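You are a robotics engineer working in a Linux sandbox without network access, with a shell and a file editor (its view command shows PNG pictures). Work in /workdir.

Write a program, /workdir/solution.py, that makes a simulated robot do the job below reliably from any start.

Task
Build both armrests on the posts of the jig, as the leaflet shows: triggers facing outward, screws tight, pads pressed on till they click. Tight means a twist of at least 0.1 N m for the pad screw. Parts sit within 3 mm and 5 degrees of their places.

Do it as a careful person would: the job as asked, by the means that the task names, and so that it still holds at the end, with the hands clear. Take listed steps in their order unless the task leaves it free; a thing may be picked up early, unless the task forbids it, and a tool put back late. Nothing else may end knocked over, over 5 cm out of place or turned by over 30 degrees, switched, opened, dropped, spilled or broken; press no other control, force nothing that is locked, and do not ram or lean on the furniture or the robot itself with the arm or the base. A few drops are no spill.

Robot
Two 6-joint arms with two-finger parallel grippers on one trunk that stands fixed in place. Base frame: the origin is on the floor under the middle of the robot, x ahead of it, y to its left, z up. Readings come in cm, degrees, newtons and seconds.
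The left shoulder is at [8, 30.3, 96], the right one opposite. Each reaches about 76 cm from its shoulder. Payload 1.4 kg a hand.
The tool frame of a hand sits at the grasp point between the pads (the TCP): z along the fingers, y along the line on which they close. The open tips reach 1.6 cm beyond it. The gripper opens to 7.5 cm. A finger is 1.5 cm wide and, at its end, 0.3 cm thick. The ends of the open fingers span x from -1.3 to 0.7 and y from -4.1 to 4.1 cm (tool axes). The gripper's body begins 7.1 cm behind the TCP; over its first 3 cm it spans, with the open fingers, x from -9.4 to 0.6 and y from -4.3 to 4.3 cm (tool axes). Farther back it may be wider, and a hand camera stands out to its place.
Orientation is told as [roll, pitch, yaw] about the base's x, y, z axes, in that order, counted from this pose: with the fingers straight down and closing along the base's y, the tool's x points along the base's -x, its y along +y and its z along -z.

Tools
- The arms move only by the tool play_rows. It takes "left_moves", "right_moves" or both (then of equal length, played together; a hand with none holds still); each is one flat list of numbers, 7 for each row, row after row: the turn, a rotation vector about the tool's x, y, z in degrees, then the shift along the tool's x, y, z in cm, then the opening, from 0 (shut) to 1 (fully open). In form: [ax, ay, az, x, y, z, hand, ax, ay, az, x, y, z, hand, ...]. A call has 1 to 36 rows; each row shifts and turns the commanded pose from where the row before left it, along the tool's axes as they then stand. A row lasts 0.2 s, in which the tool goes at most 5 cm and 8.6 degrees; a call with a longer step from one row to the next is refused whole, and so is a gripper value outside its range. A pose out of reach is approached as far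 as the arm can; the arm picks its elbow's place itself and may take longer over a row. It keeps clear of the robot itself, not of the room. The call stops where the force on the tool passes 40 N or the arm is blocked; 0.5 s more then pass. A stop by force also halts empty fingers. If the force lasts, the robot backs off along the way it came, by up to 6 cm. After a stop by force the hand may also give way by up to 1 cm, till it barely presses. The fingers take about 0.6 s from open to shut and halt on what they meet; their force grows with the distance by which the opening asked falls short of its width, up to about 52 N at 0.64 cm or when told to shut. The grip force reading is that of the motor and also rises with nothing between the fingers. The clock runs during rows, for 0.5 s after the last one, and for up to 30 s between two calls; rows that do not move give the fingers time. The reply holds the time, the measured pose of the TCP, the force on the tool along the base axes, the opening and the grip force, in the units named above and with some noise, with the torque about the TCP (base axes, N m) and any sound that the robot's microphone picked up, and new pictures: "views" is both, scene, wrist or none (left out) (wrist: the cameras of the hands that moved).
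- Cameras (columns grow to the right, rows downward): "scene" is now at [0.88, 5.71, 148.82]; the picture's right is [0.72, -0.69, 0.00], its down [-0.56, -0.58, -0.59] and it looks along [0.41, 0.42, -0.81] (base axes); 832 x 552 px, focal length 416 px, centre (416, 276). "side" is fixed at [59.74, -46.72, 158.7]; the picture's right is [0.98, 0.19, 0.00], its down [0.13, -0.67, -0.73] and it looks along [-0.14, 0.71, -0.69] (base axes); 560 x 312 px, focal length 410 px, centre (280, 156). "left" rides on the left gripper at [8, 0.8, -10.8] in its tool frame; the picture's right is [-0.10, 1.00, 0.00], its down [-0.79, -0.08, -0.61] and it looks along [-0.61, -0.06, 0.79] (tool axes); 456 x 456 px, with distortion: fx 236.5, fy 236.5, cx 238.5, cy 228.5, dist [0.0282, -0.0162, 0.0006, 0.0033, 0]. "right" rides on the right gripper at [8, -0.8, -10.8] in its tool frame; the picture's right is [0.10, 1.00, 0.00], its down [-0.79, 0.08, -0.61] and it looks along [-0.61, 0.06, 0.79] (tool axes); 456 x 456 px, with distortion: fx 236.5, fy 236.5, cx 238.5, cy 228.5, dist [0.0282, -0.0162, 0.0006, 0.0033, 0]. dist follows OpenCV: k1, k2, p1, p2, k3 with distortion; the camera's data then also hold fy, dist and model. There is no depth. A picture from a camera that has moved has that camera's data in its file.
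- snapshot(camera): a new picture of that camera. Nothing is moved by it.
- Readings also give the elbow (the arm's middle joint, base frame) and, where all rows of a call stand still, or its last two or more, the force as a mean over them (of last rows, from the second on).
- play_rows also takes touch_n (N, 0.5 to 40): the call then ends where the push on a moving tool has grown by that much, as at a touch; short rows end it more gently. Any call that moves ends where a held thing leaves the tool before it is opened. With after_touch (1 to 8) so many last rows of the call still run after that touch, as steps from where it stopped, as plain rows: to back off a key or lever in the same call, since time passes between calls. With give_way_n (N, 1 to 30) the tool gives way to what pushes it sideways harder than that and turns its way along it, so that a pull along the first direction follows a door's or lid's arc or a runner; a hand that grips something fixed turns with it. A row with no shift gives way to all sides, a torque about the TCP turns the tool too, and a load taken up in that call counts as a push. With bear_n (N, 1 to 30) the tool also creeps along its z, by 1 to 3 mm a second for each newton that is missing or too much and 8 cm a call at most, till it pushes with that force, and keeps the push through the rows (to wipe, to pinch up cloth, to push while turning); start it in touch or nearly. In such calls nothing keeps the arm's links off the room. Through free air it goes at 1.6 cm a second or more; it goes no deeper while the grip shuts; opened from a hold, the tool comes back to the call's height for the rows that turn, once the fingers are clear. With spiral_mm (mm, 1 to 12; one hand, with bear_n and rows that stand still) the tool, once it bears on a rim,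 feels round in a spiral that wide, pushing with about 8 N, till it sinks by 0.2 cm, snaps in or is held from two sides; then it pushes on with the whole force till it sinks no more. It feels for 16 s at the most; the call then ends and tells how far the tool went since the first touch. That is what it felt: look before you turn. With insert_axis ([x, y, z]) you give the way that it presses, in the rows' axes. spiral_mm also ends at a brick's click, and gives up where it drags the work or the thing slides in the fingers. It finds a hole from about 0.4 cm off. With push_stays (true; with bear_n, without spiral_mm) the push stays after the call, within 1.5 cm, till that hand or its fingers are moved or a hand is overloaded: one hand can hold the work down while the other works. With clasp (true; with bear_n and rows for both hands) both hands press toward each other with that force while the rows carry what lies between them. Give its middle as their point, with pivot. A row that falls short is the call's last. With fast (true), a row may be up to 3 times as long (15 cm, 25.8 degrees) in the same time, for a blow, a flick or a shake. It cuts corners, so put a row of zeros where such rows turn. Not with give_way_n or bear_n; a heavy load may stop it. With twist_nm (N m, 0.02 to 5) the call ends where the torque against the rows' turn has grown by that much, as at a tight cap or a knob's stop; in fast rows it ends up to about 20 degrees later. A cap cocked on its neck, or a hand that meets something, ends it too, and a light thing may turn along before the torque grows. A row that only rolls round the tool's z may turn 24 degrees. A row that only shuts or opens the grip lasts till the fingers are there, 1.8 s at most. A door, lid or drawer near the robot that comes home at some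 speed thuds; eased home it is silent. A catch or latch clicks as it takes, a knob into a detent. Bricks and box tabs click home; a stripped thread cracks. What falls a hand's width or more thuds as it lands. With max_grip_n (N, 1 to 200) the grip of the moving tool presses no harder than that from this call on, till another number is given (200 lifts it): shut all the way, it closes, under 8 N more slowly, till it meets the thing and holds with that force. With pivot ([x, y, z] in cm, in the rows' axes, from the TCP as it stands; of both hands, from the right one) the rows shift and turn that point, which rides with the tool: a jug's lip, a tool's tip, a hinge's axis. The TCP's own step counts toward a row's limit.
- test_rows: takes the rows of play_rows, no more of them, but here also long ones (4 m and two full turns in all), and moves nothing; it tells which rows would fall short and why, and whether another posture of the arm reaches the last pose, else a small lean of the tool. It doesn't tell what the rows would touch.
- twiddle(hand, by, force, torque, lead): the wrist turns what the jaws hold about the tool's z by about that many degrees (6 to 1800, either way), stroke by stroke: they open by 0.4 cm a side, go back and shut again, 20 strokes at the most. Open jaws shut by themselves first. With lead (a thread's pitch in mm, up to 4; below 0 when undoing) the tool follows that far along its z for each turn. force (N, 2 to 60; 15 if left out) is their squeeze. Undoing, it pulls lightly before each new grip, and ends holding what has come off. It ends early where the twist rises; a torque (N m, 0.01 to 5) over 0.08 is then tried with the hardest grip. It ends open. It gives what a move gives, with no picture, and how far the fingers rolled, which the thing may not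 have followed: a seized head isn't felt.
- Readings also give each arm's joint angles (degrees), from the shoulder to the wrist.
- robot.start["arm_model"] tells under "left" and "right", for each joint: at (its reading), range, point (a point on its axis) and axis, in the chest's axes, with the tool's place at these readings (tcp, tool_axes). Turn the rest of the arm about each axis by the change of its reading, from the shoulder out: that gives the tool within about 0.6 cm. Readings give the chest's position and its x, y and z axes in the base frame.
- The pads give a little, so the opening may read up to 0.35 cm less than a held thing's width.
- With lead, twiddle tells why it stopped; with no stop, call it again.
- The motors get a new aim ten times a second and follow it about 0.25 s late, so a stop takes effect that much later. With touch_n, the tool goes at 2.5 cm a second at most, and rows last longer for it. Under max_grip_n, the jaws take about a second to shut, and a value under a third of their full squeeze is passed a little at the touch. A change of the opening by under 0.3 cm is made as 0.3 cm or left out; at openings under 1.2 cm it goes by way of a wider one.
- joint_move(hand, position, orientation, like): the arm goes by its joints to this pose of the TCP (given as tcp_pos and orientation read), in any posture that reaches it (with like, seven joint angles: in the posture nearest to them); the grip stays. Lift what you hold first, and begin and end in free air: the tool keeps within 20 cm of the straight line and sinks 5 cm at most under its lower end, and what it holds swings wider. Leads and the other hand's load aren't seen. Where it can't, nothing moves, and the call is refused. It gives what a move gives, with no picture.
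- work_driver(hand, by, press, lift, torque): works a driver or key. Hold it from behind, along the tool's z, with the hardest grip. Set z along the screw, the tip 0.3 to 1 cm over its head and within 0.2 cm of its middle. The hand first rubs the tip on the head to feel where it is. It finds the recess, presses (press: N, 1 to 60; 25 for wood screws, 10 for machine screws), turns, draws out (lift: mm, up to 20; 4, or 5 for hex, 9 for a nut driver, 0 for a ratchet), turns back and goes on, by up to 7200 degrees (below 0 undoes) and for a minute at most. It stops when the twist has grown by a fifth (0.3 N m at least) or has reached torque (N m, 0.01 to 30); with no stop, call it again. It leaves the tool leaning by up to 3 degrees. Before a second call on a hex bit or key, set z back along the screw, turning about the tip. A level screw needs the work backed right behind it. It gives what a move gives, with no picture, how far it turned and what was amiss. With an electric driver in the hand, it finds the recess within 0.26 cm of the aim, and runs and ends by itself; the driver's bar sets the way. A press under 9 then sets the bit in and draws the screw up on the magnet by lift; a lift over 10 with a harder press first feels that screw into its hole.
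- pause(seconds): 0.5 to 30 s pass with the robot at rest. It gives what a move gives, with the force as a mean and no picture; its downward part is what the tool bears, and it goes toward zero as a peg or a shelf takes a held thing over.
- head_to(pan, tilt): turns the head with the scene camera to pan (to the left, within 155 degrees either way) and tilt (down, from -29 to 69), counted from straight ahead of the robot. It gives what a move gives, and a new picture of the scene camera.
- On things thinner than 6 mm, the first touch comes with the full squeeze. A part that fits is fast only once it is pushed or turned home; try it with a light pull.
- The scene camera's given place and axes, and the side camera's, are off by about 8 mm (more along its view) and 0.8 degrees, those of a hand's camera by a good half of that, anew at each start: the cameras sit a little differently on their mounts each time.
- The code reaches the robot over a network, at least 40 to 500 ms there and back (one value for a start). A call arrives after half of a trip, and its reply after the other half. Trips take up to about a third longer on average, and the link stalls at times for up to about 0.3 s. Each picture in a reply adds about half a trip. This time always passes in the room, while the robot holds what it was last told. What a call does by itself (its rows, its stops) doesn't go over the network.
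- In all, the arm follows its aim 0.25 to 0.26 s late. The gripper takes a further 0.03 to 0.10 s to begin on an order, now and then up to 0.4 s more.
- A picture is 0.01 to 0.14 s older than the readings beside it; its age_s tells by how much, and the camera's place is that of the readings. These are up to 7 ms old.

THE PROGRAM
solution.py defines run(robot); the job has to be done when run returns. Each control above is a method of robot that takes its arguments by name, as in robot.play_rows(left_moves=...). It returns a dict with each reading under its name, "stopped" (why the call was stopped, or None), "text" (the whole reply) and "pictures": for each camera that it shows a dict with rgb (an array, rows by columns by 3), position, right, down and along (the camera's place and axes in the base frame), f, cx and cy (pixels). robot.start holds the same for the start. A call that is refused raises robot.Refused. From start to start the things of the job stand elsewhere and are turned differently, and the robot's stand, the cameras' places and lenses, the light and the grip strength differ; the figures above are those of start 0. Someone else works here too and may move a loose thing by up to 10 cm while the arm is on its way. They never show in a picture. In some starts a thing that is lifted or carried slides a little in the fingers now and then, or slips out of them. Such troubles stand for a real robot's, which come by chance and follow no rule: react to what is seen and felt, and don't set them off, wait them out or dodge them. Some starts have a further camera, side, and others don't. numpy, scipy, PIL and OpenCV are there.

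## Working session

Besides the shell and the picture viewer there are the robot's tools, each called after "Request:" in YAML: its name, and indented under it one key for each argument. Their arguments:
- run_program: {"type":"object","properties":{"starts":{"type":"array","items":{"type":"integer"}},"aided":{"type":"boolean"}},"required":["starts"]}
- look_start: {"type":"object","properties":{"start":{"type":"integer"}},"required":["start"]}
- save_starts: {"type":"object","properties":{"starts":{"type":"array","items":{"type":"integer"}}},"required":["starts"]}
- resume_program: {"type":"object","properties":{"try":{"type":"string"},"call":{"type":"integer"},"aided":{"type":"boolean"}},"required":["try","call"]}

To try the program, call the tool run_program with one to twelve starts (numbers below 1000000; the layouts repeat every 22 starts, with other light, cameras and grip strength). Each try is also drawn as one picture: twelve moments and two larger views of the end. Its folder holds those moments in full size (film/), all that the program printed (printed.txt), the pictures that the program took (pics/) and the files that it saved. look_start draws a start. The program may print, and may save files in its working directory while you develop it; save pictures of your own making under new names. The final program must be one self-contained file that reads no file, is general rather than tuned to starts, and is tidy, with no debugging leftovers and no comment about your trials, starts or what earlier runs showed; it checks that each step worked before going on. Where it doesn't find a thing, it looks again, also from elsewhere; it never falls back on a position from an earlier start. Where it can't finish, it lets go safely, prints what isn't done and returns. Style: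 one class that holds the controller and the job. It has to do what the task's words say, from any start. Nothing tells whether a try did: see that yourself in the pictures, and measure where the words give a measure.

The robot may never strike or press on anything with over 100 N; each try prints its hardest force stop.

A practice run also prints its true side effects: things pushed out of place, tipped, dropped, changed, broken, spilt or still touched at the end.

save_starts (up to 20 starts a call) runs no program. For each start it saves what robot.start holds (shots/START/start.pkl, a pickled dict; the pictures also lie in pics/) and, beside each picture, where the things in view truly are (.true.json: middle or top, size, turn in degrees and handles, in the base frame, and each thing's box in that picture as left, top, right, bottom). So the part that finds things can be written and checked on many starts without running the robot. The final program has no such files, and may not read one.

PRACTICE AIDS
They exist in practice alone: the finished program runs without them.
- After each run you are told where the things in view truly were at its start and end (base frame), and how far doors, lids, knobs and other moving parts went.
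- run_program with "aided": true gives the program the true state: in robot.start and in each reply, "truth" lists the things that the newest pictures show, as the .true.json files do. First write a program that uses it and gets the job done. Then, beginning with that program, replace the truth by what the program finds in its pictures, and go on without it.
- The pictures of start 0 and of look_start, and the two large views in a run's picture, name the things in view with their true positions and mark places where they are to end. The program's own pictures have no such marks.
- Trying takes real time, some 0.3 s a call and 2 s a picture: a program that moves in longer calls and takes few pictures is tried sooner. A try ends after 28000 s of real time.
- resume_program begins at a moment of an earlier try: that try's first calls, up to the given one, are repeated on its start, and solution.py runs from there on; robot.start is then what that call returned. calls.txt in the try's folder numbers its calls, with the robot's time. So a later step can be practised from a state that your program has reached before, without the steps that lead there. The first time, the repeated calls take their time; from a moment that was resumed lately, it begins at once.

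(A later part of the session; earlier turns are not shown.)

View /workdir/v/b.png

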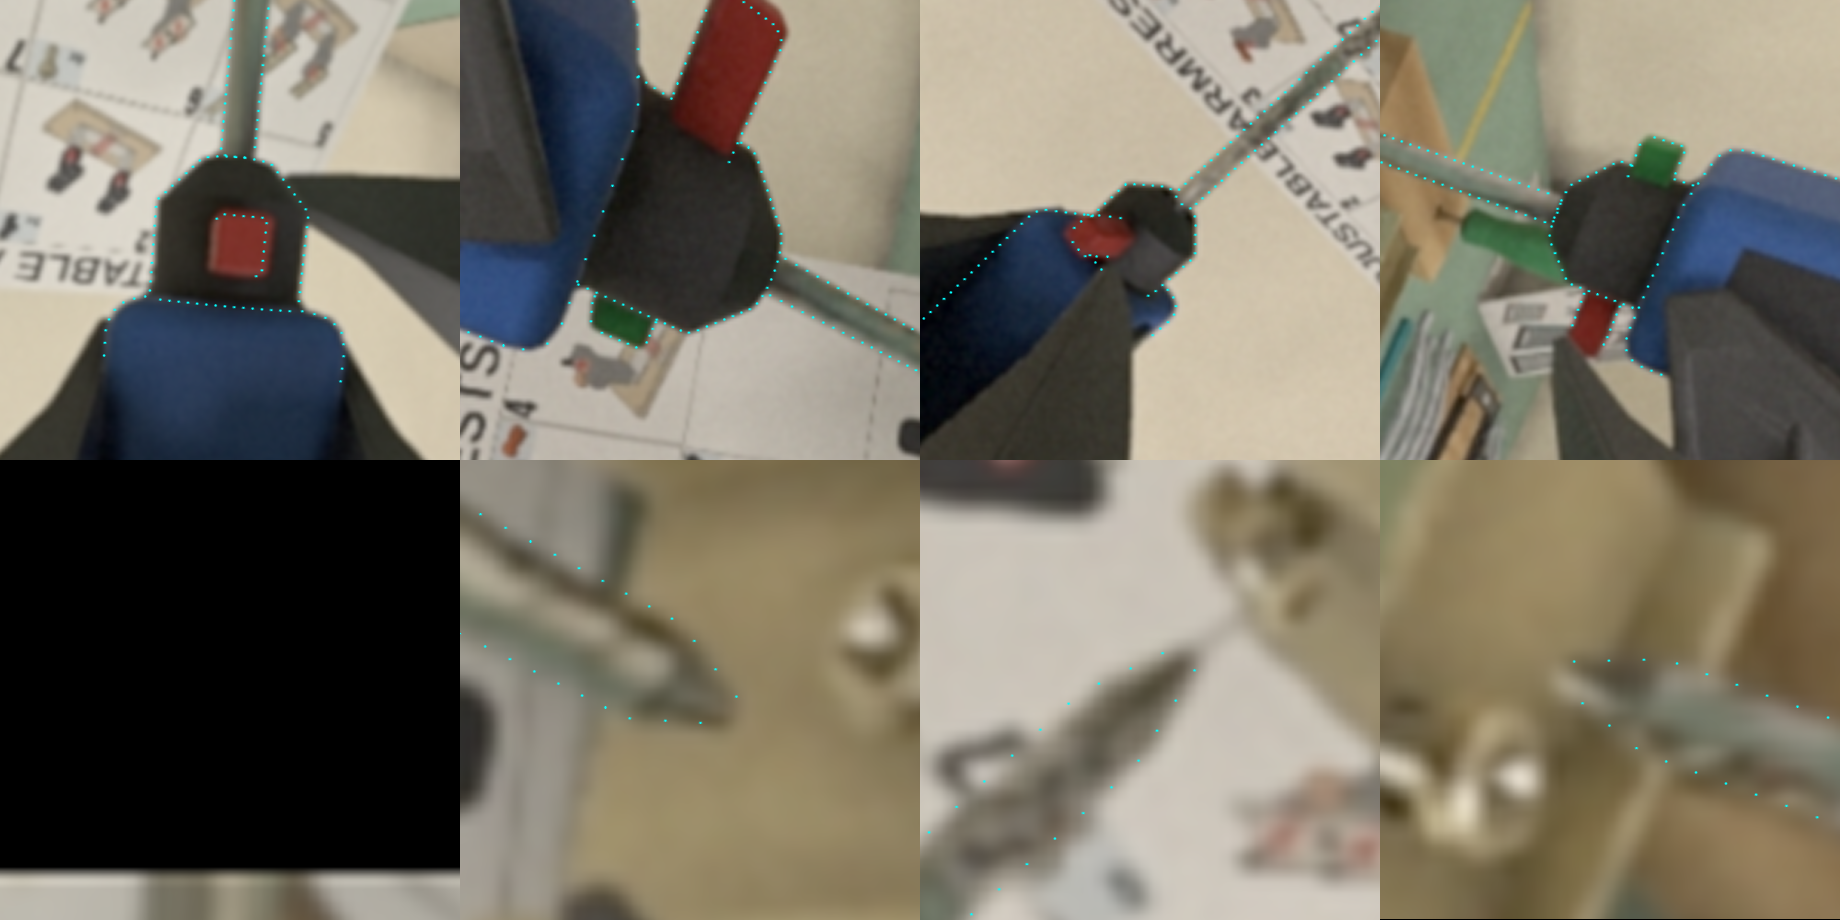

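```bash
cd /workdir && python3 - <<'E'
from ed import *
between('b2_models.py',"    'driver': [","    'holder':","""    'driver': [piece(prism(-2.1, 2.1, -2.09, 2.09, 11.4, 22, 0.59, 0.56)), piece(rod(0, 0, 8.77, 9.58, 0.68, 1.45), disc(0, 0, 11.4, 1.45)),
               piece(rod(0, 0, 0.89, 8.8, 0.32), disc(0, 0, 0.04, 0.07)),
               piece(prism(-2.91, -1.2, -0.38, 0.38, 9.99, 10.85)), piece(prism(1.2, 2.08, -0.38, 0.38, 9.99, 10.85))],
""")
E
cat > t52.py <<'E'
from t50 import *
seat=shift(0,-3.6,8.79);cb=bodies[fixed.index(D.posts[0].parts['column'])]
ref=to_step(inv(world(cb)@seat)@world(held))[:3];print(fmt(ref));tip=world(held)[:3,3];rays=[unit(world(v.camera)[:3,3]-tip) for v in V]
hand.sigma=np.array(HAND_DOUBT)
def go(idx):
    for b in [hand,held.parent]+[v.hand for v in V]+[b.parent for b in bodies if b.parent]: b.step=np.zeros(6)
    W=[V[i] for i in idx];O=[v for v in W if v is not V[0]]
    for v in O: fit([(v,b) for b in bodies],others,(4,3),5)
    car=[(v,held) for v in W]+[(v,f) for v in O for f in fingers[:2]]
    search(car,others,[hand,held.parent])
    r=fit(car+[(v,b) for v in W for b in bodies],others,(3,3,2,2))
    return to_step(inv(world(cb)@seat)@world(held))[:3]-ref,r[:len(W),1]
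for i in range(1,11): print(i,fmt(rays[i]),*map(fmt,go([0,i])))
for i,j in ((1,7),(1,4),(1,10),(6,7),(6,4),(3,7),(2,8),(3,10),(8,7)): print(i,j,*map(fmt,go([0,i,j])),*map(fmt,go([i,j])))
E
python3 t52.py
```

```text
[0.57 -0.74 1.27]
1 [-0.66 0.29 0.69] [-0.01 -0.05 0.01] [0.91 0.96]
2 [-0.52 0.24 0.82] [-0.02 0.01 0.07] [0.92 0.95]
3 [-0.28 0.96 -0.01] [0.13 0.01 -0.00] [0.92 0.96]
4 [-0.92 -0.38 0.06] [-0.00 -0.03 0.03] [0.92 0.87]
5 [-0.92 0.39 0.06] [0.04 0.11 0.08] [0.92 0.96]
6 [-0.33 0.76 0.57] [0.05 0.03 -0.01] [0.91 0.98]
7 [-0.81 -0.13 0.57] [-0.11 0.06 0.10] [0.91 0.93]
8 [-0.64 0.72 0.26] [0.11 0.08 -0.00] [0.91 0.89]
9 [-0.79 0.37 0.50] [-0.00 -0.02 0.04] [0.91 0.98]
10 [-0.97 0.09 0.23] [-0.02 0.10 -0.00] [0.91 0.98]
1 7 [-0.05 -0.10 0.02] [0.91 0.96 0.94] [-0.05 -0.11 0.02] [0.95 0.93]
1 4 [0.04 0.06 0.08] [0.90 0.96 0.86] [0.05 0.09 0.09] [0.96 0.87]
1 10 [0.01 0.01 0.01] [0.91 0.95 0.97] [0.01 0.01 0.02] [0.96 0.97]
6 7 [-0.08 -0.02 -0.05] [0.89 0.97 0.93] [-0.08 -0.03 -0.05] [0.96 0.94]
6 4 [0.05 0.03 -0.00] [0.90 0.98 0.85] [0.04 0.03 -0.01] [0.97 0.90]
3 7 [-0.09 -0.03 0.02] [0.91 0.95 0.95] [-0.08 -0.03 0.03] [0.95 0.97]
2 8 [-0.00 0.01 0.01] [0.89 0.95 0.87] [0.01 0.03 0.02] [0.95 0.88]
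3 10 [0.01 -0.03 -0.00] [0.92 0.96 0.98] [-0.01 -0.04 -0.00] [0.96 0.97]
8 7 [-0.11 -0.13 0.28] [0.89 0.87 0.95] [-0.12 -0.11 0.29] [0.88 0.93]
```

```bash
cd /workdir && cat > x8.py <<'E'
from devb import *
def txt(D,arm): return [l for l in D.reply['text'].split('\n') if not l.startswith(('left_','right_','chest','head','time','right joints','left joints'))],D.reply[arm.name+'_wrist_force'],D.reply[arm.name+'_moment']
def tr(D): D.note('T',[(t['name'][-5:],t['centre'],t.get('yaw',t.get('turned_to'))) for t in D.call('snapshot',camera='left')['truth'] if 'electric' in t['name'] or t['name']=='pad screw' and t['centre'][2]>80 and t['centre'][0]>55])
def run(robot):
    D=Dev(robot,'/workdir/runs/038_start14/state_hover.pkl')
    try:
        arm=D.arms['right'];seat=D.seat;part=seat.part
        D.measure(arm,seat.host);D.hoist(arm,D.tip(arm),.5);D.hover(arm,seat,part.mouth,lowest=.2);D.checkpoint('hover');tr(D)
        h=D.miss(arm,seat)[2];D.probe(arm,D.tip(arm),h-.6,h-1.03);D.note('probed',D.miss(arm,seat),txt(D,arm));D.measure(arm,seat.host);D.note('seen',D.miss(arm,seat));tr(D)
        D.checkpoint('probed')
        for F in (2,4,6,8,10,12):
            D.drive(arm,[inverse(arm,D.over(arm,seat,min(D.miss(arm,seat)[2],.7)))],learn=0,shake=False,push=(D.tip(arm),[0,0,-F]),hold=6)
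            D.note('press',F,D.miss(arm,seat),txt(D,arm));D.measure(arm,seat.host);D.note('seen',D.miss(arm,seat));tr(D)
    except Exception: D.note(traceback.format_exc()[-500:]);D.checkpoint('fail')
    finally: D.save()
E
sed -i 's/from x[0-9]* import/from x8 import/' solution.py
```

```text
(no output)
```

Request:
resume_program:
  try: "038_start14"
  call: 512
  aided: true

```text
start 14: the program ran to its end; ended at 1178 s after 37 calls; force stops 0; side effects: ar drivers power is still touched; picture: runs/042_start14/film.png
truly, at the start (base frame, cm): arm column middle [54.2, 31.7, 78.2], turned -125.0 degrees; height trigger middle [42.3, 20.0, 74.8], turned -30.0 degrees; trigger spring middle [31.6, 13.2, 74.9], turned 105.0 degrees; pad plate middle [57.7, 21.4, 74.5], turned -102.0 degrees; arm column middle [57.4, -16.2, 78.2], turned 69.0 degrees; height trigger middle [43.8, -16.8, 74.8], turned 89.0 degrees; trigger spring middle [41.7, -26.1, 74.9], turned -49.0 degrees; pad plate middle [54.7, -25.4, 74.5], turned -86.0 degrees; pad screw middle [66.5, 13.4, 74.4], turned -91.0 degrees; pad screw middle [43.6, 14.0, 74.4], turned 78.0 degrees; arm pad middle [55.8, 49.9, 75.4], turned -115.0 degrees; pad screw middle [38.6, -12.0, 74.4], turned -152.0 degrees; arm pad middle [40.0, -36.8, 75.4], turned 82.0 degrees; short gas lift middle [36.6, 76.5, 84.1], turned -90.0 degrees; edge strip middle [54.1, -44.0, 74.4], turned -90.0 degrees; back slat middle [55.6, -49.0, 75.4], turned 0.0 degrees
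truly, at the end (base frame, cm): arm column middle [55.6, -5.0, 81.7], turned -91.0 degrees; height trigger middle [55.6, -6.4, 85.1], turned -90.0 degrees; pad plate middle [55.6, 8.9, 86.4], turned -92.0 degrees; arm column middle [55.6, 9.0, 81.7], turned 89.0 degrees; height trigger middle [55.6, 10.3, 85.1], turned 90.0 degrees; trigger spring middle [55.5, 9.0, 85.8], turned 30.0 degrees; pad plate middle [55.7, -5.1, 86.4], turned -90.0 degrees; pad screw middle [59.2, 8.9, 86.0], turned 104.0 degrees; arm pad middle [55.8, 49.9, 75.4], turned -115.0 degrees; pad screw middle [52.0, 9.0, 86.3], turned -147.0 degrees; arm pad middle [40.0, -36.8, 75.4], turned 82.0 degrees; way bar (green end pushed in: it drives in; red: o middle [58.8, 8.4, 96.8], slid to 0.5 (shut -0.5, open 0.5); electric cross screwdriver middle [59.2, 8.6, 101.9], turned -51.0 degrees; electric cross screwdriver shaft middle [59.2, 8.8, 91.5], turned to -1191.7 degrees (shut 0.0, open 360.0); leaflet middle [83.1, 18.0, 87.3], turned -82.0 degrees; cross screwdriver middle [70.0, -22.3, 84.1], turned -90.0 degrees
truly, parts that move: way bar (green end pushed in: it drives in; red: o slides from -5 (shut) to 5 (open) mm: 5 at the start, 5 to 5 on the way, 5 at the end; electric cross screwdriver shaft turns from 0 (shut) to 360 (open) degrees: 0.7 at the start, -1191.7 to 0.7 on the way, -1191.7 at the end
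```

```bash
cd /workdir && ./nt.sh 042 'settle|measured' 200 | sed "s/'//g"
```

```text
518 hover [0.07 -0.11 1.53] [-0.16 -0.24 1.93]
518 CHECKPOINT hover t=1146 real=13
519 T [(screw, [59.2, 9.0, 86.3], -170.0), (river, [59.2, 8.9, 103.2], -48.0), (shaft, [59.2, 9.0, 92.8], None)]
520   probe 0.93 0.77 0 0.18 1.01
521   probe 0.93 0.80 0.20 0.13 1.01
522   probe 0.93 0.91 0.40 0.07 1.01
522 probed [-0.03 -0.07 0.63] ([], [0.0, -0.4, -2.6], [-0.06, 0.03, 0.03])
524 seen [-0.00 -0.03 0.62]
525 T [(screw, [59.2, 9.0, 86.3], -170.0), (river, [59.3, 8.9, 102.3], -48.0), (shaft, [59.2, 9.0, 91.9], None)]
525 CHECKPOINT probed t=1153 real=33
526 press 2 [-0.13 -0.07 0.50] ([], [2.0, 0.9, -0.5], [-0.05, 0.08, 0.03])
528 seen [-0.02 -0.03 0.61]
529 T [(screw, [59.2, 8.9, 86.3], -170.0), (river, [59.3, 8.7, 102.3], -50.0), (shaft, [59.2, 8.9, 91.9], None)]
530 press 4 [-0.08 0.02 0.51] ([], [0.0, -0.6, -0.3], [0.12, -0.1, 0.07])
532 seen [-0.03 -0.05 0.60]
533 T [(screw, [59.2, 8.9, 86.3], -170.0), (river, [59.3, 8.7, 102.3], -50.0), (shaft, [59.2, 8.9, 91.9], None)]
534 press 6 [-0.04 0.00 0.54] ([], [1.5, 2.3, 2.5], [0.05, -0.01, 0.04])
536 seen [-0.02 -0.05 0.59]
537 T [(screw, [59.2, 8.9, 86.3], -171.0), (river, [59.3, 8.7, 102.3], -51.0), (shaft, [59.2, 8.8, 91.9], None)]
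538 press 8 [-0.06 -0.00 0.40] ([], [1.5, 0.8, 1.8], [0.16, -0.23, 0.0])
540 seen [0.01 -0.06 0.50]
541 T [(screw, [59.2, 8.9, 86.2], -7.0), (river, [59.3, 8.7, 102.2], -51.0), (shaft, [59.2, 8.8, 91.8], None)]
542 press 10 [-0.02 0.03 0.31] ([], [1.4, 1.6, 4.7], [0.29, -0.35, 0.02])
544 seen [-0.00 -0.10 0.42]
545 T [(screw, [59.2, 8.9, 86.1], 7.0), (river, [59.2, 8.7, 102.1], -51.0), (shaft, [59.2, 8.8, 91.7], None)]
548 seen [-0.02 -0.10 0.16]
549 T [(screw, [59.2, 8.9, 86.0], 104.0), (river, [59.2, 8.6, 101.9], -51.0), (shaft, [59.2, 8.8, 91.5], None)]
549 END t=1176 real=135 cpu=9
```

```bash
cd /workdir && ./nt.sh 042 '^$' 400 | grep -E '^54[5-7] ' | grep -v ' T '; python3 - <<'E'
import pickle
L=pickle.load(open('/workdir/runs/042_start14/log.pkl','rb'))
print(L[546][2]['text']);print({k:v for k,v in L[546][2].items() if k not in('text','pictures','truth') and not k.startswith(('left','right','chest'))})
E
```

```text
546 !! stopped stopped in row 10 (right hand): the arm was blocked; the commanded pose is now the measured one []
546 press 12 [0.08 -0.25 0.48] (['stops so far: 1', 'stopped in row 10 (right hand): the arm was blocked; the commanded pose is now the measured one'], [2.2, 2.1, -0.7], [0.13, -0.25, -0.03])
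time_s: 1176.3
left_tcp_pos: [59.6, 13.96, 93.6]
left_orientation: [-67.1, 34.7, 62.2]
left_wrist_force: [-0.5, -0.8, 0.2]
left_mean force: [0.26, -0.49, -0.67]
left_moment: [-0.01, 0.04, -0.04]
left_opening: 7.5
left_grasp_force: 0.1
left_joint angles: [3.2, 38.4, 0.0, 108.8, -34.1, 54.3, 112.9]
left_elbow: [24.38, 29.0, 116.72]
right_tcp_pos: [57.93, 8.43, 100.8]
right_orientation: [3.5, -64.6, 34.7]
right_wrist_force: [2.2, 2.1, -0.7]
right_mean force: [-1.49, -1.03, 4.34]
right_moment: [0.13, -0.25, -0.03]
right_opening: 4.18
right_grasp_force: 51.0
right_joint angles: [35.8, 41.8, 0.0, 63.5, 10.1, 87.5, 0.5]
right_elbow: [21.93, -18.51, 115.7]
right joints allow a turn about the tool's z of: [110.0, -120.0]
chest position: [0.01, 0.01, 96.01]
chest axes: [[1.0, 0.0, -0.0001], [0.0, 1.0, 0.0], [0.0001, 0.0, 1.0]]
head pan, tilt: [3.5, 55.0]
stops so far: 1
stopped in row 10 (right hand): the arm was blocked; the commanded pose is now the measured one
{'stopped': 'stopped in row 10 (right hand): the arm was blocked; the commanded pose is now the measured one', 'time_s': 1176.3, 'head pan, tilt': [3.5, 55.0], 'stops so far': 1, 'stopped in row 10 (right hand)': 'the arm was blocked; the commanded pose is now the measured one'}
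```

```bash
cd /workdir && cat > t53.py <<'E'
from off2 import *
L=pickle.load(open('runs/042_start14/log.pkl','rb'));D=load('runs/038_start14/state_hover.pkl');a=D.arms['right']
for i in (534,538,542,546):
    rows=np.array(L[i][1]['right_moves']).reshape(-1,7);P=forward(a.nominal,L[i-1][3]['right']['aim'])
    for r in rows: P=P@from_step(np.r_[r[3:6],r[:3]])
    M=forward(a.nominal,L[i][3]['right']['read']);s=to_step(inv(M)@P)
    print(i,len(rows),fmt(norm(rows[:,3:6])),fmt(norm(s[:3])),fmt(norm(s[3:])),fmt(inverse(a.nominal,P)-L[i][3]['right']['read']),L[i][2].get('right_mean force'),L[i][2]['time_s']-L[i-1][2]['time_s'])
E
python3 t53.py
```

```text
Traceback (most recent call last):
  File "/workdir/t53.py", line 7, in <module>
    print(i,len(rows),fmt(norm(rows[:,3:6])),fmt(norm(s[:3])),fmt(norm(s[3:])),fmt(inverse(a.nominal,P)-L[i][3]['right']['read']),L[i][2].get('right_mean force'),L[i][2]['time_s']-L[i-1][2]['time_s'])
                                                                                                                                                                                    ~~~~~~~~~^^^^^^^^^^
KeyError: 'time_s'
```

```bash
cd /workdir && sed -i "s/,L\[i\]\[2\]\['time_s'\]-L\[i-1\]\[2\]\['time_s'\])/,L[i][2]['time_s'])/" t53.py; python3 t53.py
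```

```text
534 10 [3.60 0.00 0.00 1.17 0.00 0.00 0.00 0.00 0.00 0.00] 2.32 3.81 [0.17 0.85 0.66 2.30 0.31 -0.12] [2.7, 1.79, 2.77] 1164.4
538 10 [1.39 0.00 0.00 1.15 0.00 0.00 0.00 0.00 0.00 0.00] 4.55 7.64 [0.08 1.75 1.06 4.84 -0.05 -0.14] [1.29, 0.82, 3.33] 1168.2
542 10 [1.58 0.00 0.00 1.12 0.00 0.00 0.00 0.00 0.00 0.00] 6.89 11.57 [0.11 2.66 1.71 7.20 0.08 0.07] [1.1, 1.01, 4.24] 1172.0
546 10 [1.56 0.00 0.00 1.10 0.00 0.00 0.00 0.00 0.00 0.00] 9.44 16.30 [0.20 3.92 1.67 11 0.08 0.04] [-1.49, -1.03, 4.34] 1176.3
```

```bash
cd /workdir && cat > x8.py <<'E'
from devb import *
def txt(D,arm): return [l for l in D.reply['text'].split('\n') if not l.startswith(('left_','right_','chest','head','time','right joints','left joints'))],D.reply[arm.name+'_wrist_force'],D.reply[arm.name+'_moment']
def tr(D): D.note('T',[(t['name'][-5:],t['centre'],t.get('yaw'),[v for k,v in t.items() if k not in('name','centre','size','yaw','tilt','foot_top_z','box')]) for t in D.call('snapshot',camera='left')['truth'] if 'electric' in t['name'] or t['name']=='pad screw' and t['centre'][2]>80 and t['centre'][0]>55])
def run(robot):
    D=Dev(robot,'/workdir/runs/042_start14/state_probed.pkl')
    try:
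        arm=D.arms['right'];seat=D.seat;part=seat.part
        q=inverse(arm,D.over(arm,seat,.3));tip=D.tip(arm)
        def push(F): D.play(arm,[q-arm.offset+D.lead(arm,q,tip,[0,0,-F])+D.lead(arm,q,apply(arm.grip,[0,0,15]),[0,0,4])])
        for F in (6,12,12,12,12,12,12,14,16):
            push(F);D.note('push',F,D.miss(arm,seat),txt(D,arm))
            for k in range(2): D.call('pause',seconds=1.5);D.note(' ',D.reply['time_s'],D.miss(arm,seat),txt(D,arm))
            tr(D)
        D.measure(arm,seat.host);D.note('seen',D.miss(arm,seat))
        push(2);D.line(arm,D.over(arm,seat,3));D.measure(arm,seat.host);tr(D);D.checkpoint('driven')
    except Exception: D.note(traceback.format_exc()[-500:]);D.checkpoint('fail')
    finally: D.save()
E
```

```text
(no output)
```

Request:
resume_program:
  try: "042_start14"
  call: 525
  aided: true

```text
start 14: the program ran to its end; ended at 1207 s after 43 calls; force stops 0; side effects: ar drivers power is still touched; picture: runs/043_start14/film.png
truly, at the start (base frame, cm): arm column middle [54.2, 31.7, 78.2], turned -125.0 degrees; height trigger middle [42.3, 20.0, 74.8], turned -30.0 degrees; trigger spring middle [31.6, 13.2, 74.9], turned 105.0 degrees; pad plate middle [57.7, 21.4, 74.5], turned -102.0 degrees; arm column middle [57.4, -16.2, 78.2], turned 69.0 degrees; height trigger middle [43.8, -16.8, 74.8], turned 89.0 degrees; trigger spring middle [41.7, -26.1, 74.9], turned -49.0 degrees; pad plate middle [54.7, -25.4, 74.5], turned -86.0 degrees; pad screw middle [66.5, 13.4, 74.4], turned -91.0 degrees; pad screw middle [43.6, 14.0, 74.4], turned 78.0 degrees; arm pad middle [55.8, 49.9, 75.4], turned -115.0 degrees; pad screw middle [38.6, -12.0, 74.4], turned -152.0 degrees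; arm pad middle [40.0, -36.8, 75.4], turned 82.0 degrees; short gas lift middle [36.6, 76.5, 84.1], turned -90.0 degrees; edge strip middle [54.1, -44.0, 74.4], turned -90.0 degrees; back slat middle [55.6, -49.0, 75.4], turned 0.0 degrees
truly, at the end (base frame, cm): arm column middle [55.6, -5.0, 81.7], turned -91.0 degrees; height trigger middle [55.6, -6.4, 85.1], turned -90.0 degrees; pad plate middle [55.6, 8.9, 86.5], turned -92.0 degrees; arm column middle [55.6, 9.0, 81.7], turned 88.0 degrees; height trigger middle [55.6, 10.3, 85.1], turned 89.0 degrees; trigger spring middle [55.5, 9.0, 85.9], turned 30.0 degrees; pad plate middle [55.7, -5.1, 86.4], turned -90.0 degrees; pad screw middle [59.2, 8.9, 85.7], turned -18.0 degrees; arm pad middle [55.8, 49.9, 75.4], turned -115.0 degrees; pad screw middle [52.0, 9.1, 86.3], turned -147.0 degrees; arm pad middle [40.0, -36.8, 75.4], turned 82.0 degrees; way bar (green end pushed in: it drives in; red: o middle [58.8, 8.7, 96.6], slid to 0.5 (shut -0.5, open 0.5); electric cross screwdriver middle [59.2, 9.2, 101.7], turned -48.0 degrees; electric cross screwdriver shaft middle [59.2, 9.0, 91.3], turned to -2406.0 degrees (shut 0.0, open 360.0); leaflet middle [83.1, 18.0, 87.3], turned -82.0 degrees; cross screwdriver middle [70.0, -22.3, 84.1], turned -90.0 degrees
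truly, parts that move: way bar (green end pushed in: it drives in; red: o slides from -5 (shut) to 5 (open) mm: 5 at the start, 5 to 5 on the way, 5 at the end; electric cross screwdriver shaft turns from 0 (shut) to 360 (open) degrees: 0.7 at the start, -2406 to 0.7 on the way, -2406 at the end
```

```bash
cd /workdir && ./nt.sh 043 'settle|^[0-9]+ measured' 200 | sed "s/'//g;s/, /,/g"
```

```text
526 push 6 [-0.10 -0.05 0.25] ([],[1.9,1.6,4.1],[0.0,0.04,0.09])
527   1157.20 [-0.11 -0.04 0.21] ([],[5.3,3.8,3.9],[0.02,-0.02,0.09])
528   1159.30 [-0.16 -0.04 0.16] ([],[4.2,3.8,3.5],[0.03,-0.01,0.08])
529 T [(screw,[59.3,9.0,86.1],109.0,[]),(river,[59.4,8.7,102.1],-50.0,[]),(shaft,[59.3,8.9,91.7],None,[turns,[0.0,-0.02,1.0],[59.3,9.0,86.8],-446.0,[0.0,360.0]])]
530 push 12 [-0.16 0.21 -0.23] ([],[3.6,1.7,7.8],[0.16,-0.15,0.06])
531   1162.50 [-0.21 0.24 -0.44] ([],[4.7,2.9,5.9],[0.25,-0.31,0.06])
532   1164.50 [-0.29 0.31 -0.61] ([],[2.9,1.9,6.0],[0.33,-0.33,0.05])
533 T [(screw,[59.2,8.9,85.8],-118.0,[]),(river,[59.3,8.7,101.7],-50.0,[]),(shaft,[59.2,8.8,91.3],None,[turns,[0.01,-0.01,1.0],[59.2,8.9,86.4],-1773.6,[0.0,360.0]])]
534 push 12 [-0.29 0.32 -0.63] ([],[2.4,2.2,6.5],[0.34,-0.36,0.05])
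535   1167.50 [-0.29 0.29 -0.68] ([],[3.6,2.5,5.7],[0.3,-0.37,0.08])
536   1169.60 [-0.30 0.30 -0.70] ([],[1.9,2.3,5.5],[0.23,-0.24,0.25])
537 T [(screw,[59.2,8.9,85.7],112.0,[]),(river,[59.3,8.7,101.6],-50.0,[]),(shaft,[59.2,8.8,91.2],None,[turns,[0.0,-0.01,1.0],[59.2,8.9,86.3],-2274.2,[0.0,360.0]])]
538 push 12 [-0.31 0.29 -0.70] ([],[3.7,0.9,6.9],[0.24,-0.28,0.42])
539 !! stopped None [heard: click]
539   1172.60 [-0.33 0.29 -0.72] ([heard: click],[2.4,1.2,7.2],[0.12,-0.31,0.46])
540   1174.70 [-0.33 0.29 -0.72] ([],[2.1,0.9,7.1],[0.11,-0.27,0.5])
541 T [(screw,[59.2,8.9,85.7],-18.0,[]),(river,[59.1,8.9,101.6],-48.0,[]),(shaft,[59.2,8.9,91.2],None,[turns,[-0.01,0.0,1.0],[59.2,8.9,86.3],-2405.9,[0.0,360.0]])]
542 push 12 [-0.33 0.29 -0.72] ([],[1.8,0.7,6.7],[0.11,-0.24,0.47])
543   1177.60 [-0.33 0.29 -0.72] ([],[2.1,-0.7,7.1],[0.11,-0.27,0.44])
544   1179.70 [-0.33 0.30 -0.74] ([],[2.6,1.3,5.9],[0.03,-0.27,0.46])
545 T [(screw,[59.2,8.9,85.7],-18.0,[]),(river,[59.1,8.9,101.6],-49.0,[]),(shaft,[59.2,8.9,91.2],None,[turns,[-0.01,0.0,1.0],[59.2,8.9,86.3],-2405.9,[0.0,360.0]])]
546 push 12 [-0.33 0.30 -0.74] ([],[1.3,1.5,6.8],[0.08,-0.27,0.46])
547   1182.70 [-0.33 0.30 -0.74] ([],[1.8,1.0,5.8],[0.06,-0.25,0.47])
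548   1184.80 [-0.33 0.30 -0.74] ([],[2.2,0.5,6.5],[0.1,-0.3,0.43])
549 T [(screw,[59.2,8.9,85.7],-18.0,[]),(river,[59.1,8.9,101.6],-48.0,[]),(shaft,[59.2,8.9,91.2],None,[turns,[-0.01,0.0,1.0],[59.2,8.9,86.3],-2405.8,[0.0,360.0]])]
550 push 12 [-0.33 0.30 -0.74] ([],[2.2,-0.2,6.5],[0.1,-0.24,0.47])
551   1187.70 [-0.35 0.30 -0.74] ([],[1.2,0.3,6.2],[0.11,-0.24,0.41])
552   1189.80 [-0.35 0.30 -0.74] ([],[1.8,0.3,6.4],[0.09,-0.24,0.42])
553 T [(screw,[59.2,8.9,85.7],-18.0,[]),(river,[59.1,8.9,101.6],-48.0,[]),(shaft,[59.2,8.9,91.2],None,[turns,[-0.01,0.0,1.0],[59.2,8.9,86.3],-2405.8,[0.0,360.0]])]
554 !! stopped stopped in row 1 (right hand): the arm was blocked; the commanded pose is now the measured one []
554 push 14 [-0.15 0.07 -0.38] ([stops so far: 1,stopped in row 1 (right hand): the arm was blocked; the commanded pose is now the measured one],[-0.4,-0.2,1.0],[-0.16,0.09,0.16])
555   1193.30 [-0.19 0.06 -0.37] ([stops so far: 1],[-0.6,-1.1,0.9],[-0.03,0.0,0.24])
556   1195.40 [-0.19 0.05 -0.37] ([stops so far: 1],[0.1,-1.1,0.6],[-0.04,-0.05,0.26])
557 T [(screw,[59.2,8.9,85.7],-18.0,[]),(river,[59.1,8.9,101.6],-48.0,[]),(shaft,[59.2,8.9,91.2],None,[turns,[-0.01,0.0,1.0],[59.2,8.9,86.3],-2406.0,[0.0,360.0]])]
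558 !! stopped stopped in row 3 (right hand): the arm was blocked; the commanded pose is now the measured one []
558 push 16 [-0.17 0.07 -0.33] ([stops so far: 2,stopped in row 3 (right hand): the arm was blocked; the commanded pose is now the measured one],[0.6,-1.4,0.9],[-0.14,0.1,0.15])
559   1199.30 [-0.20 0.05 -0.33] ([stops so far: 2],[-1.7,-0.5,0.6],[-0.07,-0.01,0.2])
560   1201.30 [-0.20 0.05 -0.34] ([stops so far: 2],[-0.3,-1.1,0.5],[-0.03,-0.03,0.21])
561 T [(screw,[59.2,8.9,85.7],-17.0,[]),(river,[59.0,9.0,101.6],-47.0,[]),(shaft,[59.2,8.9,91.2],None,[turns,[-0.01,0.01,1.0],[59.2,8.9,86.3],-2406.0,[0.0,360.0]])]
563 seen [-0.02 -0.06 -0.10]
568 T [(screw,[59.2,8.9,85.7],-18.0,[]),(river,[59.2,9.2,101.7],-48.0,[]),(shaft,[59.2,9.0,91.3],None,[turns,[0.0,0.02,1.0],[59.2,8.9,86.4],-2406.0,[0.0,360.0]])]
568 CHECKPOINT driven t=1206 real=228
568 END t=1206 real=228 cpu=3
```

```bash
cd /workdir && ./nt.sh 043 '^$' 250 | grep -E '^56[2-8] ' | grep -v ' T '; python3 - <<'E'
import sys;sys.path.insert(0,'/workdir')
from off2 import *
L=pickle.load(open('/workdir/runs/043_start14/log.pkl','rb'))
for i in range(560,569):
    if L[i][0]=='play_rows' : r=L[i][2];s=L[i][3]['right'];print(i,len(L[i][1]['right_moves'])//7,r['right_tcp_pos'],r['right_wrist_force'],r['right_moment'],fmt(s['aim']-s['read']),r['stopped'])
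E
```

```text
563 measured [195 0.87 212 0.97 109 0.69 0.00 0.00] [-0.07 0.00 0.05 0.10 -0.52 0.31] [-0.13 0.02 -0.17 -0.14 -0.26 -0.30] [0.01 0.01 -0.09 0.24 -0.18 0.14] [0.02 0.01 -0.01 -0.14 -0.23 -0.71]
563 seen [-0.02 -0.06 -0.10]
567 measured [195 0.89 215 0.68 104 0.76 3.00 1.00] [-0.08 0.00 0.20 0.16 -1.24 -0.01] [0.17 0.11 -0.05 0.02 0.26 -0.18] [-0.03 -0.00 0.07 -0.09 -0.03 0.02] [0.00 0.00 -0.00 -0.13 -0.04 -0.64]
568 CHECKPOINT driven t=1206 real=228
568 END t=1206 real=228 cpu=3
564 1 [57.88, 8.72, 100.59] [0.4, -1.3, -2.7] [-0.17, -0.08, 0.51] [0.04 -1.04 -1.26 -1.92 1.52 2.50] None
565 10 [58.07, 8.79, 100.88] [0.1, -1.3, -9.4] [0.13, -0.38, 0.46] [-0.05 -3.90 -2.15 -3.69 1.00 2.38] None
```

```bash
cd /workdir && python3 - <<'E'
from ed import *
sub('c_motion.py',"""            self.take_readings(reply)
        return reply
""","""            self.take_readings(reply)
        self.sounds += [line for line in reply['text'].split('\\n') if line.startswith('heard')]
        return reply
""")
sub('c_motion.py',"        self.things = []\n","        self.things, self.sounds = [], []\n")
sub('c_motion.py',"""    def lead(self, arm, q, point, force):
        \"\"\"How far the command has to lie beyond the joints for a point of the tool to exert a force.\"\"\"
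        return joint_torques(arm, q, point, force) / STIFFNESS
""","""    def lead(self, arm, q, push=None):
        \"\"\"How far the command has to lie beyond the joints to bear what is held, and for a push: a point of the tool and its force.\"\"\"
        torques = joint_torques(arm, q, *push) if push else np.zeros(6)
        if arm.held:
            part = PARTS[arm.held.kind]
            torques += joint_torques(arm, q, apply(arm.grip, part.middle), [0, 0, part.weight])
        return torques / STIFFNESS

    def bear(self, arm, q, point, force):
        \"\"\"With the joints at q, push down at a point of the tool. The push lasts till the next move.\"\"\"
        arm.load = self.lead(arm, q, (point, [0, 0, -force]))
        return self.play(arm, [q - arm.offset + arm.load])
""")
between('c_motion.py',"            arm.load = self.lead(arm, last, *push) if push","            friction = arm.friction","            arm.load = self.lead(arm, last, push)\n")
sub('c_motion.py',""" a slight tremor frees the wrist of its own.

        Push is a point of the tool and the force that it is to exert.\"\"\"""",""" a slight tremor frees the wrist of its own.\"\"\"""")
open('src/f_job.py','a').write('''
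    def set_bit(self, arm, seat):
        """Put the bit into a screw's recess."""
        self.approach(arm, seat)
        for aside in SEARCH:
            self.hover(arm, seat, seat.part.mouth, aside, lowest=0.2)
            height = self.miss(arm, seat)[2]
            self.probe(arm, self.tip(arm), height - seat.part.stand + 0.15, height - seat.part.entry - 0.1)
            self.measure(arm, seat.host)
            miss = self.miss(arm, seat)
            self.note('bit', miss)
            if norm(miss[:2] - aside) < 0.17 and miss[2] < seat.part.mouth - 0.16:
                return
            self.hoist(arm, self.tip(arm), seat.part.entry + 0.5 - miss[2])
        raise Trouble('the bit does not find the screw')

    def run_screw(self, arm, seat):
        """Press the driver on till its clutch clicks; returns whether the screw is tight."""
        q = inverse(arm, shift(z=-self.miss(arm, seat)[2] / 2) @ self.tool(arm))
        force, heights, twists, self.sounds = 11.5, [], [], []
        self.bear(arm, q, self.tip(arm), 6)
        while self.bear(arm, q, self.tip(arm), force)['stopped'] and force > 8:
            force -= 1
        for _ in range(30):
            reply = self.call('pause', seconds=2)
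            heights.append(self.miss(arm, seat)[2])
            twists.append(reply[arm.name + '_moment'][2])
            self.note('  run', force, self.miss(arm, seat), twists[-1], reply[arm.name + '_wrist_force'])
            if any('click' in sound for sound in self.sounds) or len(heights) > 4 and heights[-5] - heights[-1] < 0.04:
                break
        twisted = any('click' in sound for sound in self.sounds) or np.mean(twists[-3:]) - min(twists) > 0.25
        self.bear(arm, q, self.tip(arm), 3)
        # The twist that is left in the bit wedges it in the recess.
        centre = apply(self.tool(arm), self.tip(arm))
        unwound = shift(*centre) @ rot(Z, 8) @ shift(*-centre) @ self.tool(arm)
        self.line(arm, unwound, learn=0, push=(self.tip(arm), [0, 0, -3]))
        self.measure(arm, seat.host)
        miss = self.miss(arm, seat)
        self.note('run', twisted, miss, self.reply[arm.name + '_moment'])
        for turn in (0, 5, -5, 10):
            self.line(arm, shift(z=2.5) @ shift(*centre) @ rot(Z, turn) @ shift(*-centre) @ unwound, learn=0)
            self.note('  out', self.miss(arm, seat))
            if self.miss(arm, seat)[2] > miss[2] + 1.2:
                return twisted and miss[2] < 0.2 and norm(miss[:2]) < 0.25
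        raise Trouble('the bit sticks in the screw')

    def slide_down(self, arm, seat):
        """Let the held part slide down its guide till it stops."""
        for _ in range(12):
            height = self.miss(arm, seat)[2]
            self.line(arm, self.over(arm, seat, max(height - 1, -0.2)), step=0.3, learn=0.3 * (height > 1), push=(self.tip(arm), [0, 0, -0.5]))
            self.note('  slid', self.miss(arm, seat), self.reply[arm.name + '_wrist_force'])
            if self.miss(arm, seat)[2] > height - 0.05:
                return

    def stow_driver(self, arm):
        seat = Record(part=PARTS['driver'], host=self.holder, offset=DRIVER_STOWED)
        self.enter(arm, seat)
        self.slide_down(arm, seat)
        self.note('stowed', self.miss(arm, seat))
        arm.held = None
        self.jaws(arm, FULL_OPENING)
        self.line(arm, self.tool(arm) @ shift(z=-6), learn=0)
        self.driver.pose = self.holder.pose @ DRIVER_STOWED
''')
between('f_job.py',"    def enter(self, arm, seat):","        for aside in SEARCH:",'''    def approach(self, arm, seat):
        """Carry the held part to just over its seat, with the other hand's camera looking on."""
        self.travel(arm, self.over(arm, seat, seat.part.entry + 1.5))
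        self.check_grip(arm)
        self.post_observer(arm, arm.held)
        self.measure(arm, seat.host)
        self.line(arm, self.over(arm, seat, seat.part.entry + 0.7))

    def enter(self, arm, seat):
        """Feel the held part into the mouth of its seat."""
        part = seat.part
        self.approach(arm, seat)
''')
between('f_job.py',"            for _ in range(12):\n                height = self.miss(arm, seat)[2]\n                self.line","        elif thing.kind == 'plate':","            self.slide_down(arm, seat)\n")
sub('b1_shapes.py',"[0, 0, 4]], 0.93, turn=5)","[0, 0, 4]], 0.93, stand=0.62, aim=0.06, turn=5)")
s=open('devb.py').read().replace("s.robot=robot;s.reply","s.sounds=[];s.robot=robot;s.reply");open('devb.py','w').write(s)
E
cat > x8.py <<'E'
from devb import *
def tr(D): D.note('T',[(t['name'][-5:],t['centre'],t.get('yaw'),t.get('tilt')) for t in D.call('snapshot',camera='left')['truth'] if 'electric' in t['name'] or t['name'] in('pad screw','arm pad') and t['centre'][2]>80 and t['centre'][1]>0])
def run(robot):
    D=Dev(robot,'/workdir/runs/042_start14/state_probed.pkl')
    try:
        arm=D.arms['right'];seat=D.seat;post=D.posts[0]
        D.note('tight',D.run_screw(arm,seat));tr(D)
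        seat=D.best_seat(arm,D.seats('bit',post,3.6));D.set_bit(arm,seat);D.note('tight',D.run_screw(arm,seat));tr(D);D.checkpoint('tight')
        D.stow_driver(arm);tr(D);D.checkpoint('stowed')
        thing=D.find('pad');move=D.choose_move(thing,D.seats('pad',post));arm=move.arm
        D.note('move',arm.name,move.cost,move.seat is not None,inverse(arm,thing.pose@move.grasp),inverse(arm,move.target@move.grasp))
        D.pick(thing,move);D.seat=move.seat;D.approach(arm,move.seat);D.hover(arm,move.seat,1.2);D.checkpoint('padhover')
    except Exception: D.note(traceback.format_exc()[-500:]);D.checkpoint('fail')
    finally: D.save()
E
python3 -c "import devb"
```

```text
(no output)
```

Request:
resume_program:
  try: "042_start14"
  call: 525
  aided: true

```text
start 14: the program ran to its end; ended at 1366 s after 104 calls; force stops 0; side effects: ar pad0 is still touched; picture: runs/044_start14/film.png
truly, at the start (base frame, cm): arm column middle [54.2, 31.7, 78.2], turned -125.0 degrees; height trigger middle [42.3, 20.0, 74.8], turned -30.0 degrees; trigger spring middle [31.6, 13.2, 74.9], turned 105.0 degrees; pad plate middle [57.7, 21.4, 74.5], turned -102.0 degrees; arm column middle [57.4, -16.2, 78.2], turned 69.0 degrees; height trigger middle [43.8, -16.8, 74.8], turned 89.0 degrees; trigger spring middle [41.7, -26.1, 74.9], turned -49.0 degrees; pad plate middle [54.7, -25.4, 74.5], turned -86.0 degrees; pad screw middle [66.5, 13.4, 74.4], turned -91.0 degrees; pad screw middle [43.6, 14.0, 74.4], turned 78.0 degrees; arm pad middle [55.8, 49.9, 75.4], turned -115.0 degrees; pad screw middle [38.6, -12.0, 74.4], turned -152.0 degrees; arm pad middle [40.0, -36.8, 75.4], turned 82.0 degrees; short gas lift middle [36.6, 76.5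, 84.1], turned -90.0 degrees; edge strip middle [54.1, -44.0, 74.4], turned -90.0 degrees; back slat middle [55.6, -49.0, 75.4], turned 0.0 degrees
truly, at the end (base frame, cm): arm column middle [55.6, -5.0, 81.7], turned -91.0 degrees; height trigger middle [55.6, -6.4, 85.1], turned -90.0 degrees; trigger spring middle [55.5, -5.1, 85.8], turned 14.0 degrees; pad plate middle [55.5, 8.9, 86.4], turned -92.0 degrees; arm column middle [55.6, 9.0, 81.7], turned 89.0 degrees; height trigger middle [55.6, 10.3, 85.1], turned 90.0 degrees; trigger spring middle [55.5, 9.0, 85.8], turned 30.0 degrees; pad plate middle [55.7, -5.1, 86.4], turned -90.0 degrees; pad screw middle [66.5, 13.4, 74.4], turned -91.0 degrees; pad screw middle [59.2, 8.9, 85.7], turned -15.0 degrees; arm pad middle [55.7, 9.0, 89.1], turned -91.0 degrees; pad screw middle [52.7, -4.9, 86.5], turned -85.0 degrees; pad screw middle [52.0, 9.1, 85.7], turned 13.0 degrees; arm pad middle [40.0, -36.8, 75.4], turned 82.0 degrees; electric cross screwdriver middle [69.9, -13.9, 89.9], turned -89.0 degrees; way bar (green end pushed in: it drives in; red: o middle [69.5, -13.8, 84.8], slid to 0.5 (shut -0.5, open 0.5)
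truly, parts that move: way bar (green end pushed in: it drives in; red: o slides from -5 (shut) to 5 (open) mm: 5 at the start, 5 to 5 on the way, 5 at the end; electric cross screwdriver shaft turns from 0 (shut) to 360 (open) degrees: 0.6 at the start, -4806.1 to 0.6 on the way, -4806.1 at the end
```

```bash
cd /workdir && ./nt.sh 044 'settle|^[0-9]+ measured' 200 | sed "s/'//g;s/, /,/g"
```

```text
528   run 11.50 [-0.20 0.23 -0.19] 0.04 [-0.3,0.8,4.9]
529   run 11.50 [-0.24 0.28 -0.26] -0.01 [1.4,1.1,4.5]
530   run 11.50 [-0.25 0.27 -0.35] 0.02 [0.6,0.5,4.9]
531   run 11.50 [-0.26 0.29 -0.43] 0.03 [1.6,1.3,4.3]
532   run 11.50 [-0.26 0.28 -0.50] 0.06 [0.7,0.1,4.1]
533   run 11.50 [-0.28 0.30 -0.63] 0.20 [1.8,1.5,5.3]
534   run 11.50 [-0.21 0.34 -0.65] 0.46 [1.7,0.2,5.7]
535   run 11.50 [-0.22 0.34 -0.66] 0.43 [1.9,0.9,5.2]
536 !! stopped None [heard: click]
536   run 11.50 [-0.19 0.38 -0.66] 0.52 [1.7,0.5,5.4]
540 run True [0.00 -0.06 -0.11] [-0.08,0.04,0.0]
541   out [0.01 -0.00 2.35]
541 tight True
542 T [(screw,[59.2,8.9,85.7],-17.0,0),(screw,[52.0,9.1,86.3],-147.0,0),(river,[59.1,9.2,103.9],-38.0,1),(shaft,[59.0,9.0,93.5],None,None)]
553 hover [-0.11 -0.30 1.19] [-0.35 -0.12 0.39]
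559 hover [0.03 -0.06 1.42] [-0.02 0.26 1.05]
560   probe 0.95 0.67 0 -0.17 0.95
561   probe 0.95 0.74 0.20 -0.15 0.95
562   probe 0.95 0.75 0.40 -0.22 0.95
564 bit [0.02 -0.09 0.66]
567   run 11.50 [-0.20 0.38 -0.21] 0.05 [2.1,0.9,6.3]
568   run 11.50 [-0.24 0.42 -0.40] 0.04 [-0.2,-0.8,5.9]
569   run 11.50 [-0.25 0.42 -0.52] 0.05 [0.9,-0.9,5.3]
570   run 11.50 [-0.22 0.42 -0.58] 0.20 [1.2,0.5,5.4]
571   run 11.50 [-0.10 0.42 -0.60] 0.30 [1.8,0.9,4.4]
572   run 11.50 [-0.10 0.41 -0.60] 0.50 [1.1,-0.1,5.6]
573 !! stopped None [heard: click]
573   run 11.50 [-0.01 0.51 -0.62] 0.35 [0.8,-0.9,5.8]
577 run True [0.05 0.06 -0.05] [0.01,-0.07,-0.03]
578   out [0.05 0.03 2.20]
578 tight True
579 T [(screw,[59.2,8.9,85.7],-15.0,0),(screw,[52.0,9.1,85.7],13.0,0),(river,[51.8,9.5,103.7],-40.0,1)]
579 CHECKPOINT tight t=1252 real=317
586 hover [0.09 0.24 7.06] [0.38 0.02 0.21]
590 hover [0.20 0.13 7.16] [0.15 -0.29 0.02]
591   probe 1.39 1.23 0 -0.17 0.85
592   probe 1.39 1.35 0.20 -0.37 0.85
592 probed [-0.00 0.06 5.81]
593   slid [0.12 0.01 4.73] [1.0,-0.5,-3.4]
594   slid [0.10 0.05 3.82] [3.2,1.7,-2.7]
595   slid [0.14 0.08 3.07] [1.4,0.2,-2.0]
596   slid [0.13 0.07 2.15] [2.7,0.7,-2.9]
597   slid [0.12 0.13 1.28] [-4.1,-1.3,-2.6]
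598   slid [0.10 0.15 0.50] [1.3,0.7,-3.2]
599   slid [0.11 0.14 -0.03] [1.5,0.4,-2.6]
600   slid [0.11 0.14 -0.09] [2.5,0.4,-2.6]
601   slid [0.10 0.15 -0.10] [2.0,0.7,-2.9]
601 stowed [0.10 0.15 -0.10]
604 T [(river,[69.9,-13.9,89.9],-89.0,1),(shaft,[70.1,-13.8,79.5],None,None)]
604 CHECKPOINT stowed t=1305 real=404
606 move left 0.70 True [-26 58 70 31 65 -47] [26 43 69 38 102 21]
607 pre-grasp [np.float64(1.0)] [-0.03 -0.05 0.01] [0.06 0.00 0.10 0.02 -0.07 -0.01]
611 gripped [-0.03 0.06 -0.03 -0.07 0.25 -0.04] 5.25 35.80
621 hover [0.04 -0.23 1.86] [-0.35 -0.06 -0.07]
624 hover [0.03 0.03 1.83] [0.03 0.41 0.21]
629 hover [0.01 -0.10 1.59] [-0.06 0.55 -0.07]
629 CHECKPOINT padhover t=1366 real=482
629 END t=1366 real=482 cpu=17
```

```bash
cd /workdir && cat > x10.py <<'E'
from devb import *
def tr(D,c='right'): D.note('T',[(t['name'][-5:],t['centre'],t.get('yaw'),t.get('tilt'),t.get('foot_top_z')) for t in D.call('snapshot',camera=c)['truth'] if t['name'] in('arm pad',) and t['centre'][2]>80 and t['centre'][1]>0])
def run(robot):
    D=Dev(robot,'/workdir/runs/044_start14/state_padhover.pkl')
    try:
        arm=D.arms['left'];seat=D.seat;pad=arm.held
        for h in (1.0,.5,0):
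            D.hover(arm,seat,h,highest=.5);z=D.miss(arm,seat)[2];D.probe(arm,D.tip(arm),z-h+.1,z-h-.2);D.measure(arm,seat.host);D.note('pad',D.miss(arm,seat),to_step(inv(seat.host.pose@seat.offset)@pad.pose)[3:],D.reply['left_wrist_force']);tr(D)
            if D.miss(arm,seat)[2]>h+.1: break
        D.checkpoint('padrest')
        q=D.joints(arm);top=apply(arm.grip,[0,0,1.3])
        for F in (3,6,9,12,15,18,21,24,27,30):
            r=D.bear(arm,q,top,F);D.call('pause',seconds=1);D.note('bear',F,D.miss(arm,seat),D.reply['left_wrist_force'],arm.aim-arm.read)
            if F%6==0: tr(D)
            if r['stopped'] or D.sounds: break
        D.bear(arm,q,top,1);D.measure(arm,seat.host);D.note('pad',D.miss(arm,seat),to_step(inv(seat.host.pose@seat.offset)@pad.pose)[3:]);tr(D)
    except Exception: D.note(traceback.format_exc()[-500:]);D.checkpoint('fail')
    finally: D.save()
E
sed -i 's/from x[0-9]* import/from x10 import/' solution.py
```

```text
(no output)
```

Request:
resume_program:
  try: "044_start14"
  call: 629
  aided: true

```text
start 14: the program ran to its end; ended at 1448 s after 68 calls; force stops 0; side effects: ar pad0 is still touched; picture: runs/045_start14/film.png
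truly, at the start (base frame, cm): arm column middle [54.2, 31.7, 78.2], turned -125.0 degrees; height trigger middle [42.3, 20.0, 74.8], turned -30.0 degrees; trigger spring middle [31.6, 13.2, 74.9], turned 105.0 degrees; pad plate middle [57.7, 21.4, 74.5], turned -102.0 degrees; arm column middle [57.4, -16.2, 78.2], turned 69.0 degrees; height trigger middle [43.8, -16.8, 74.8], turned 89.0 degrees; trigger spring middle [41.7, -26.1, 74.9], turned -49.0 degrees; pad plate middle [54.7, -25.4, 74.5], turned -86.0 degrees; pad screw middle [66.5, 13.4, 74.4], turned -91.0 degrees; pad screw middle [43.6, 14.0, 74.4], turned 78.0 degrees; arm pad middle [55.8, 49.9, 75.4], turned -115.0 degrees; pad screw middle [38.6, -12.0, 74.4], turned -152.0 degrees; arm pad middle [40.0, -36.8, 75.4], turned 82.0 degrees; short gas lift middle [36.6, 76.5, 84.1], turned -90.0 degrees; edge strip middle [54.1, -44.0, 74.4], turned -90.0 degrees; back slat middle [55.6, -49.0, 75.4], turned 0.0 degrees
truly, at the end (base frame, cm): arm column middle [55.6, -5.0, 81.7], turned -91.0 degrees; height trigger middle [55.6, -6.4, 85.1], turned -90.0 degrees; trigger spring middle [55.5, -5.1, 85.8], turned 14.0 degrees; pad plate middle [55.6, 8.8, 86.4], turned -91.0 degrees; arm column middle [55.6, 9.0, 81.7], turned 90.0 degrees; height trigger middle [55.6, 10.3, 85.1], turned 91.0 degrees; pad plate middle [55.7, -5.1, 86.4], turned -90.0 degrees; pad screw middle [66.5, 13.4, 74.4], turned -91.0 degrees; arm pad middle [55.8, 8.9, 88.4], turned -90.0 degrees; pad screw middle [52.7, -4.9, 86.5], turned -85.0 degrees; arm pad middle [40.0, -36.8, 75.4], turned 82.0 degrees; electric cross screwdriver middle [69.9, -13.9, 89.9], turned -89.0 degrees; way bar (green end pushed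 in: it drives in; red: o middle [69.5, -13.8, 84.8], slid to 0.5 (shut -0.5, open 0.5); cross screwdriver middle [70.0, -22.3, 84.1], turned -90.0 degrees; leaflet middle [83.1, 18.0, 87.3], turned -82.0 degrees
truly, parts that move: way bar (green end pushed in: it drives in; red: o slides from -5 (shut) to 5 (open) mm: 5 at the start, 5 to 5 on the way, 5 at the end; electric cross screwdriver shaft turns from 0 (shut) to 360 (open) degrees: 0.6 at the start, -4806.1 to 0.6 on the way, -4806.1 at the end
```

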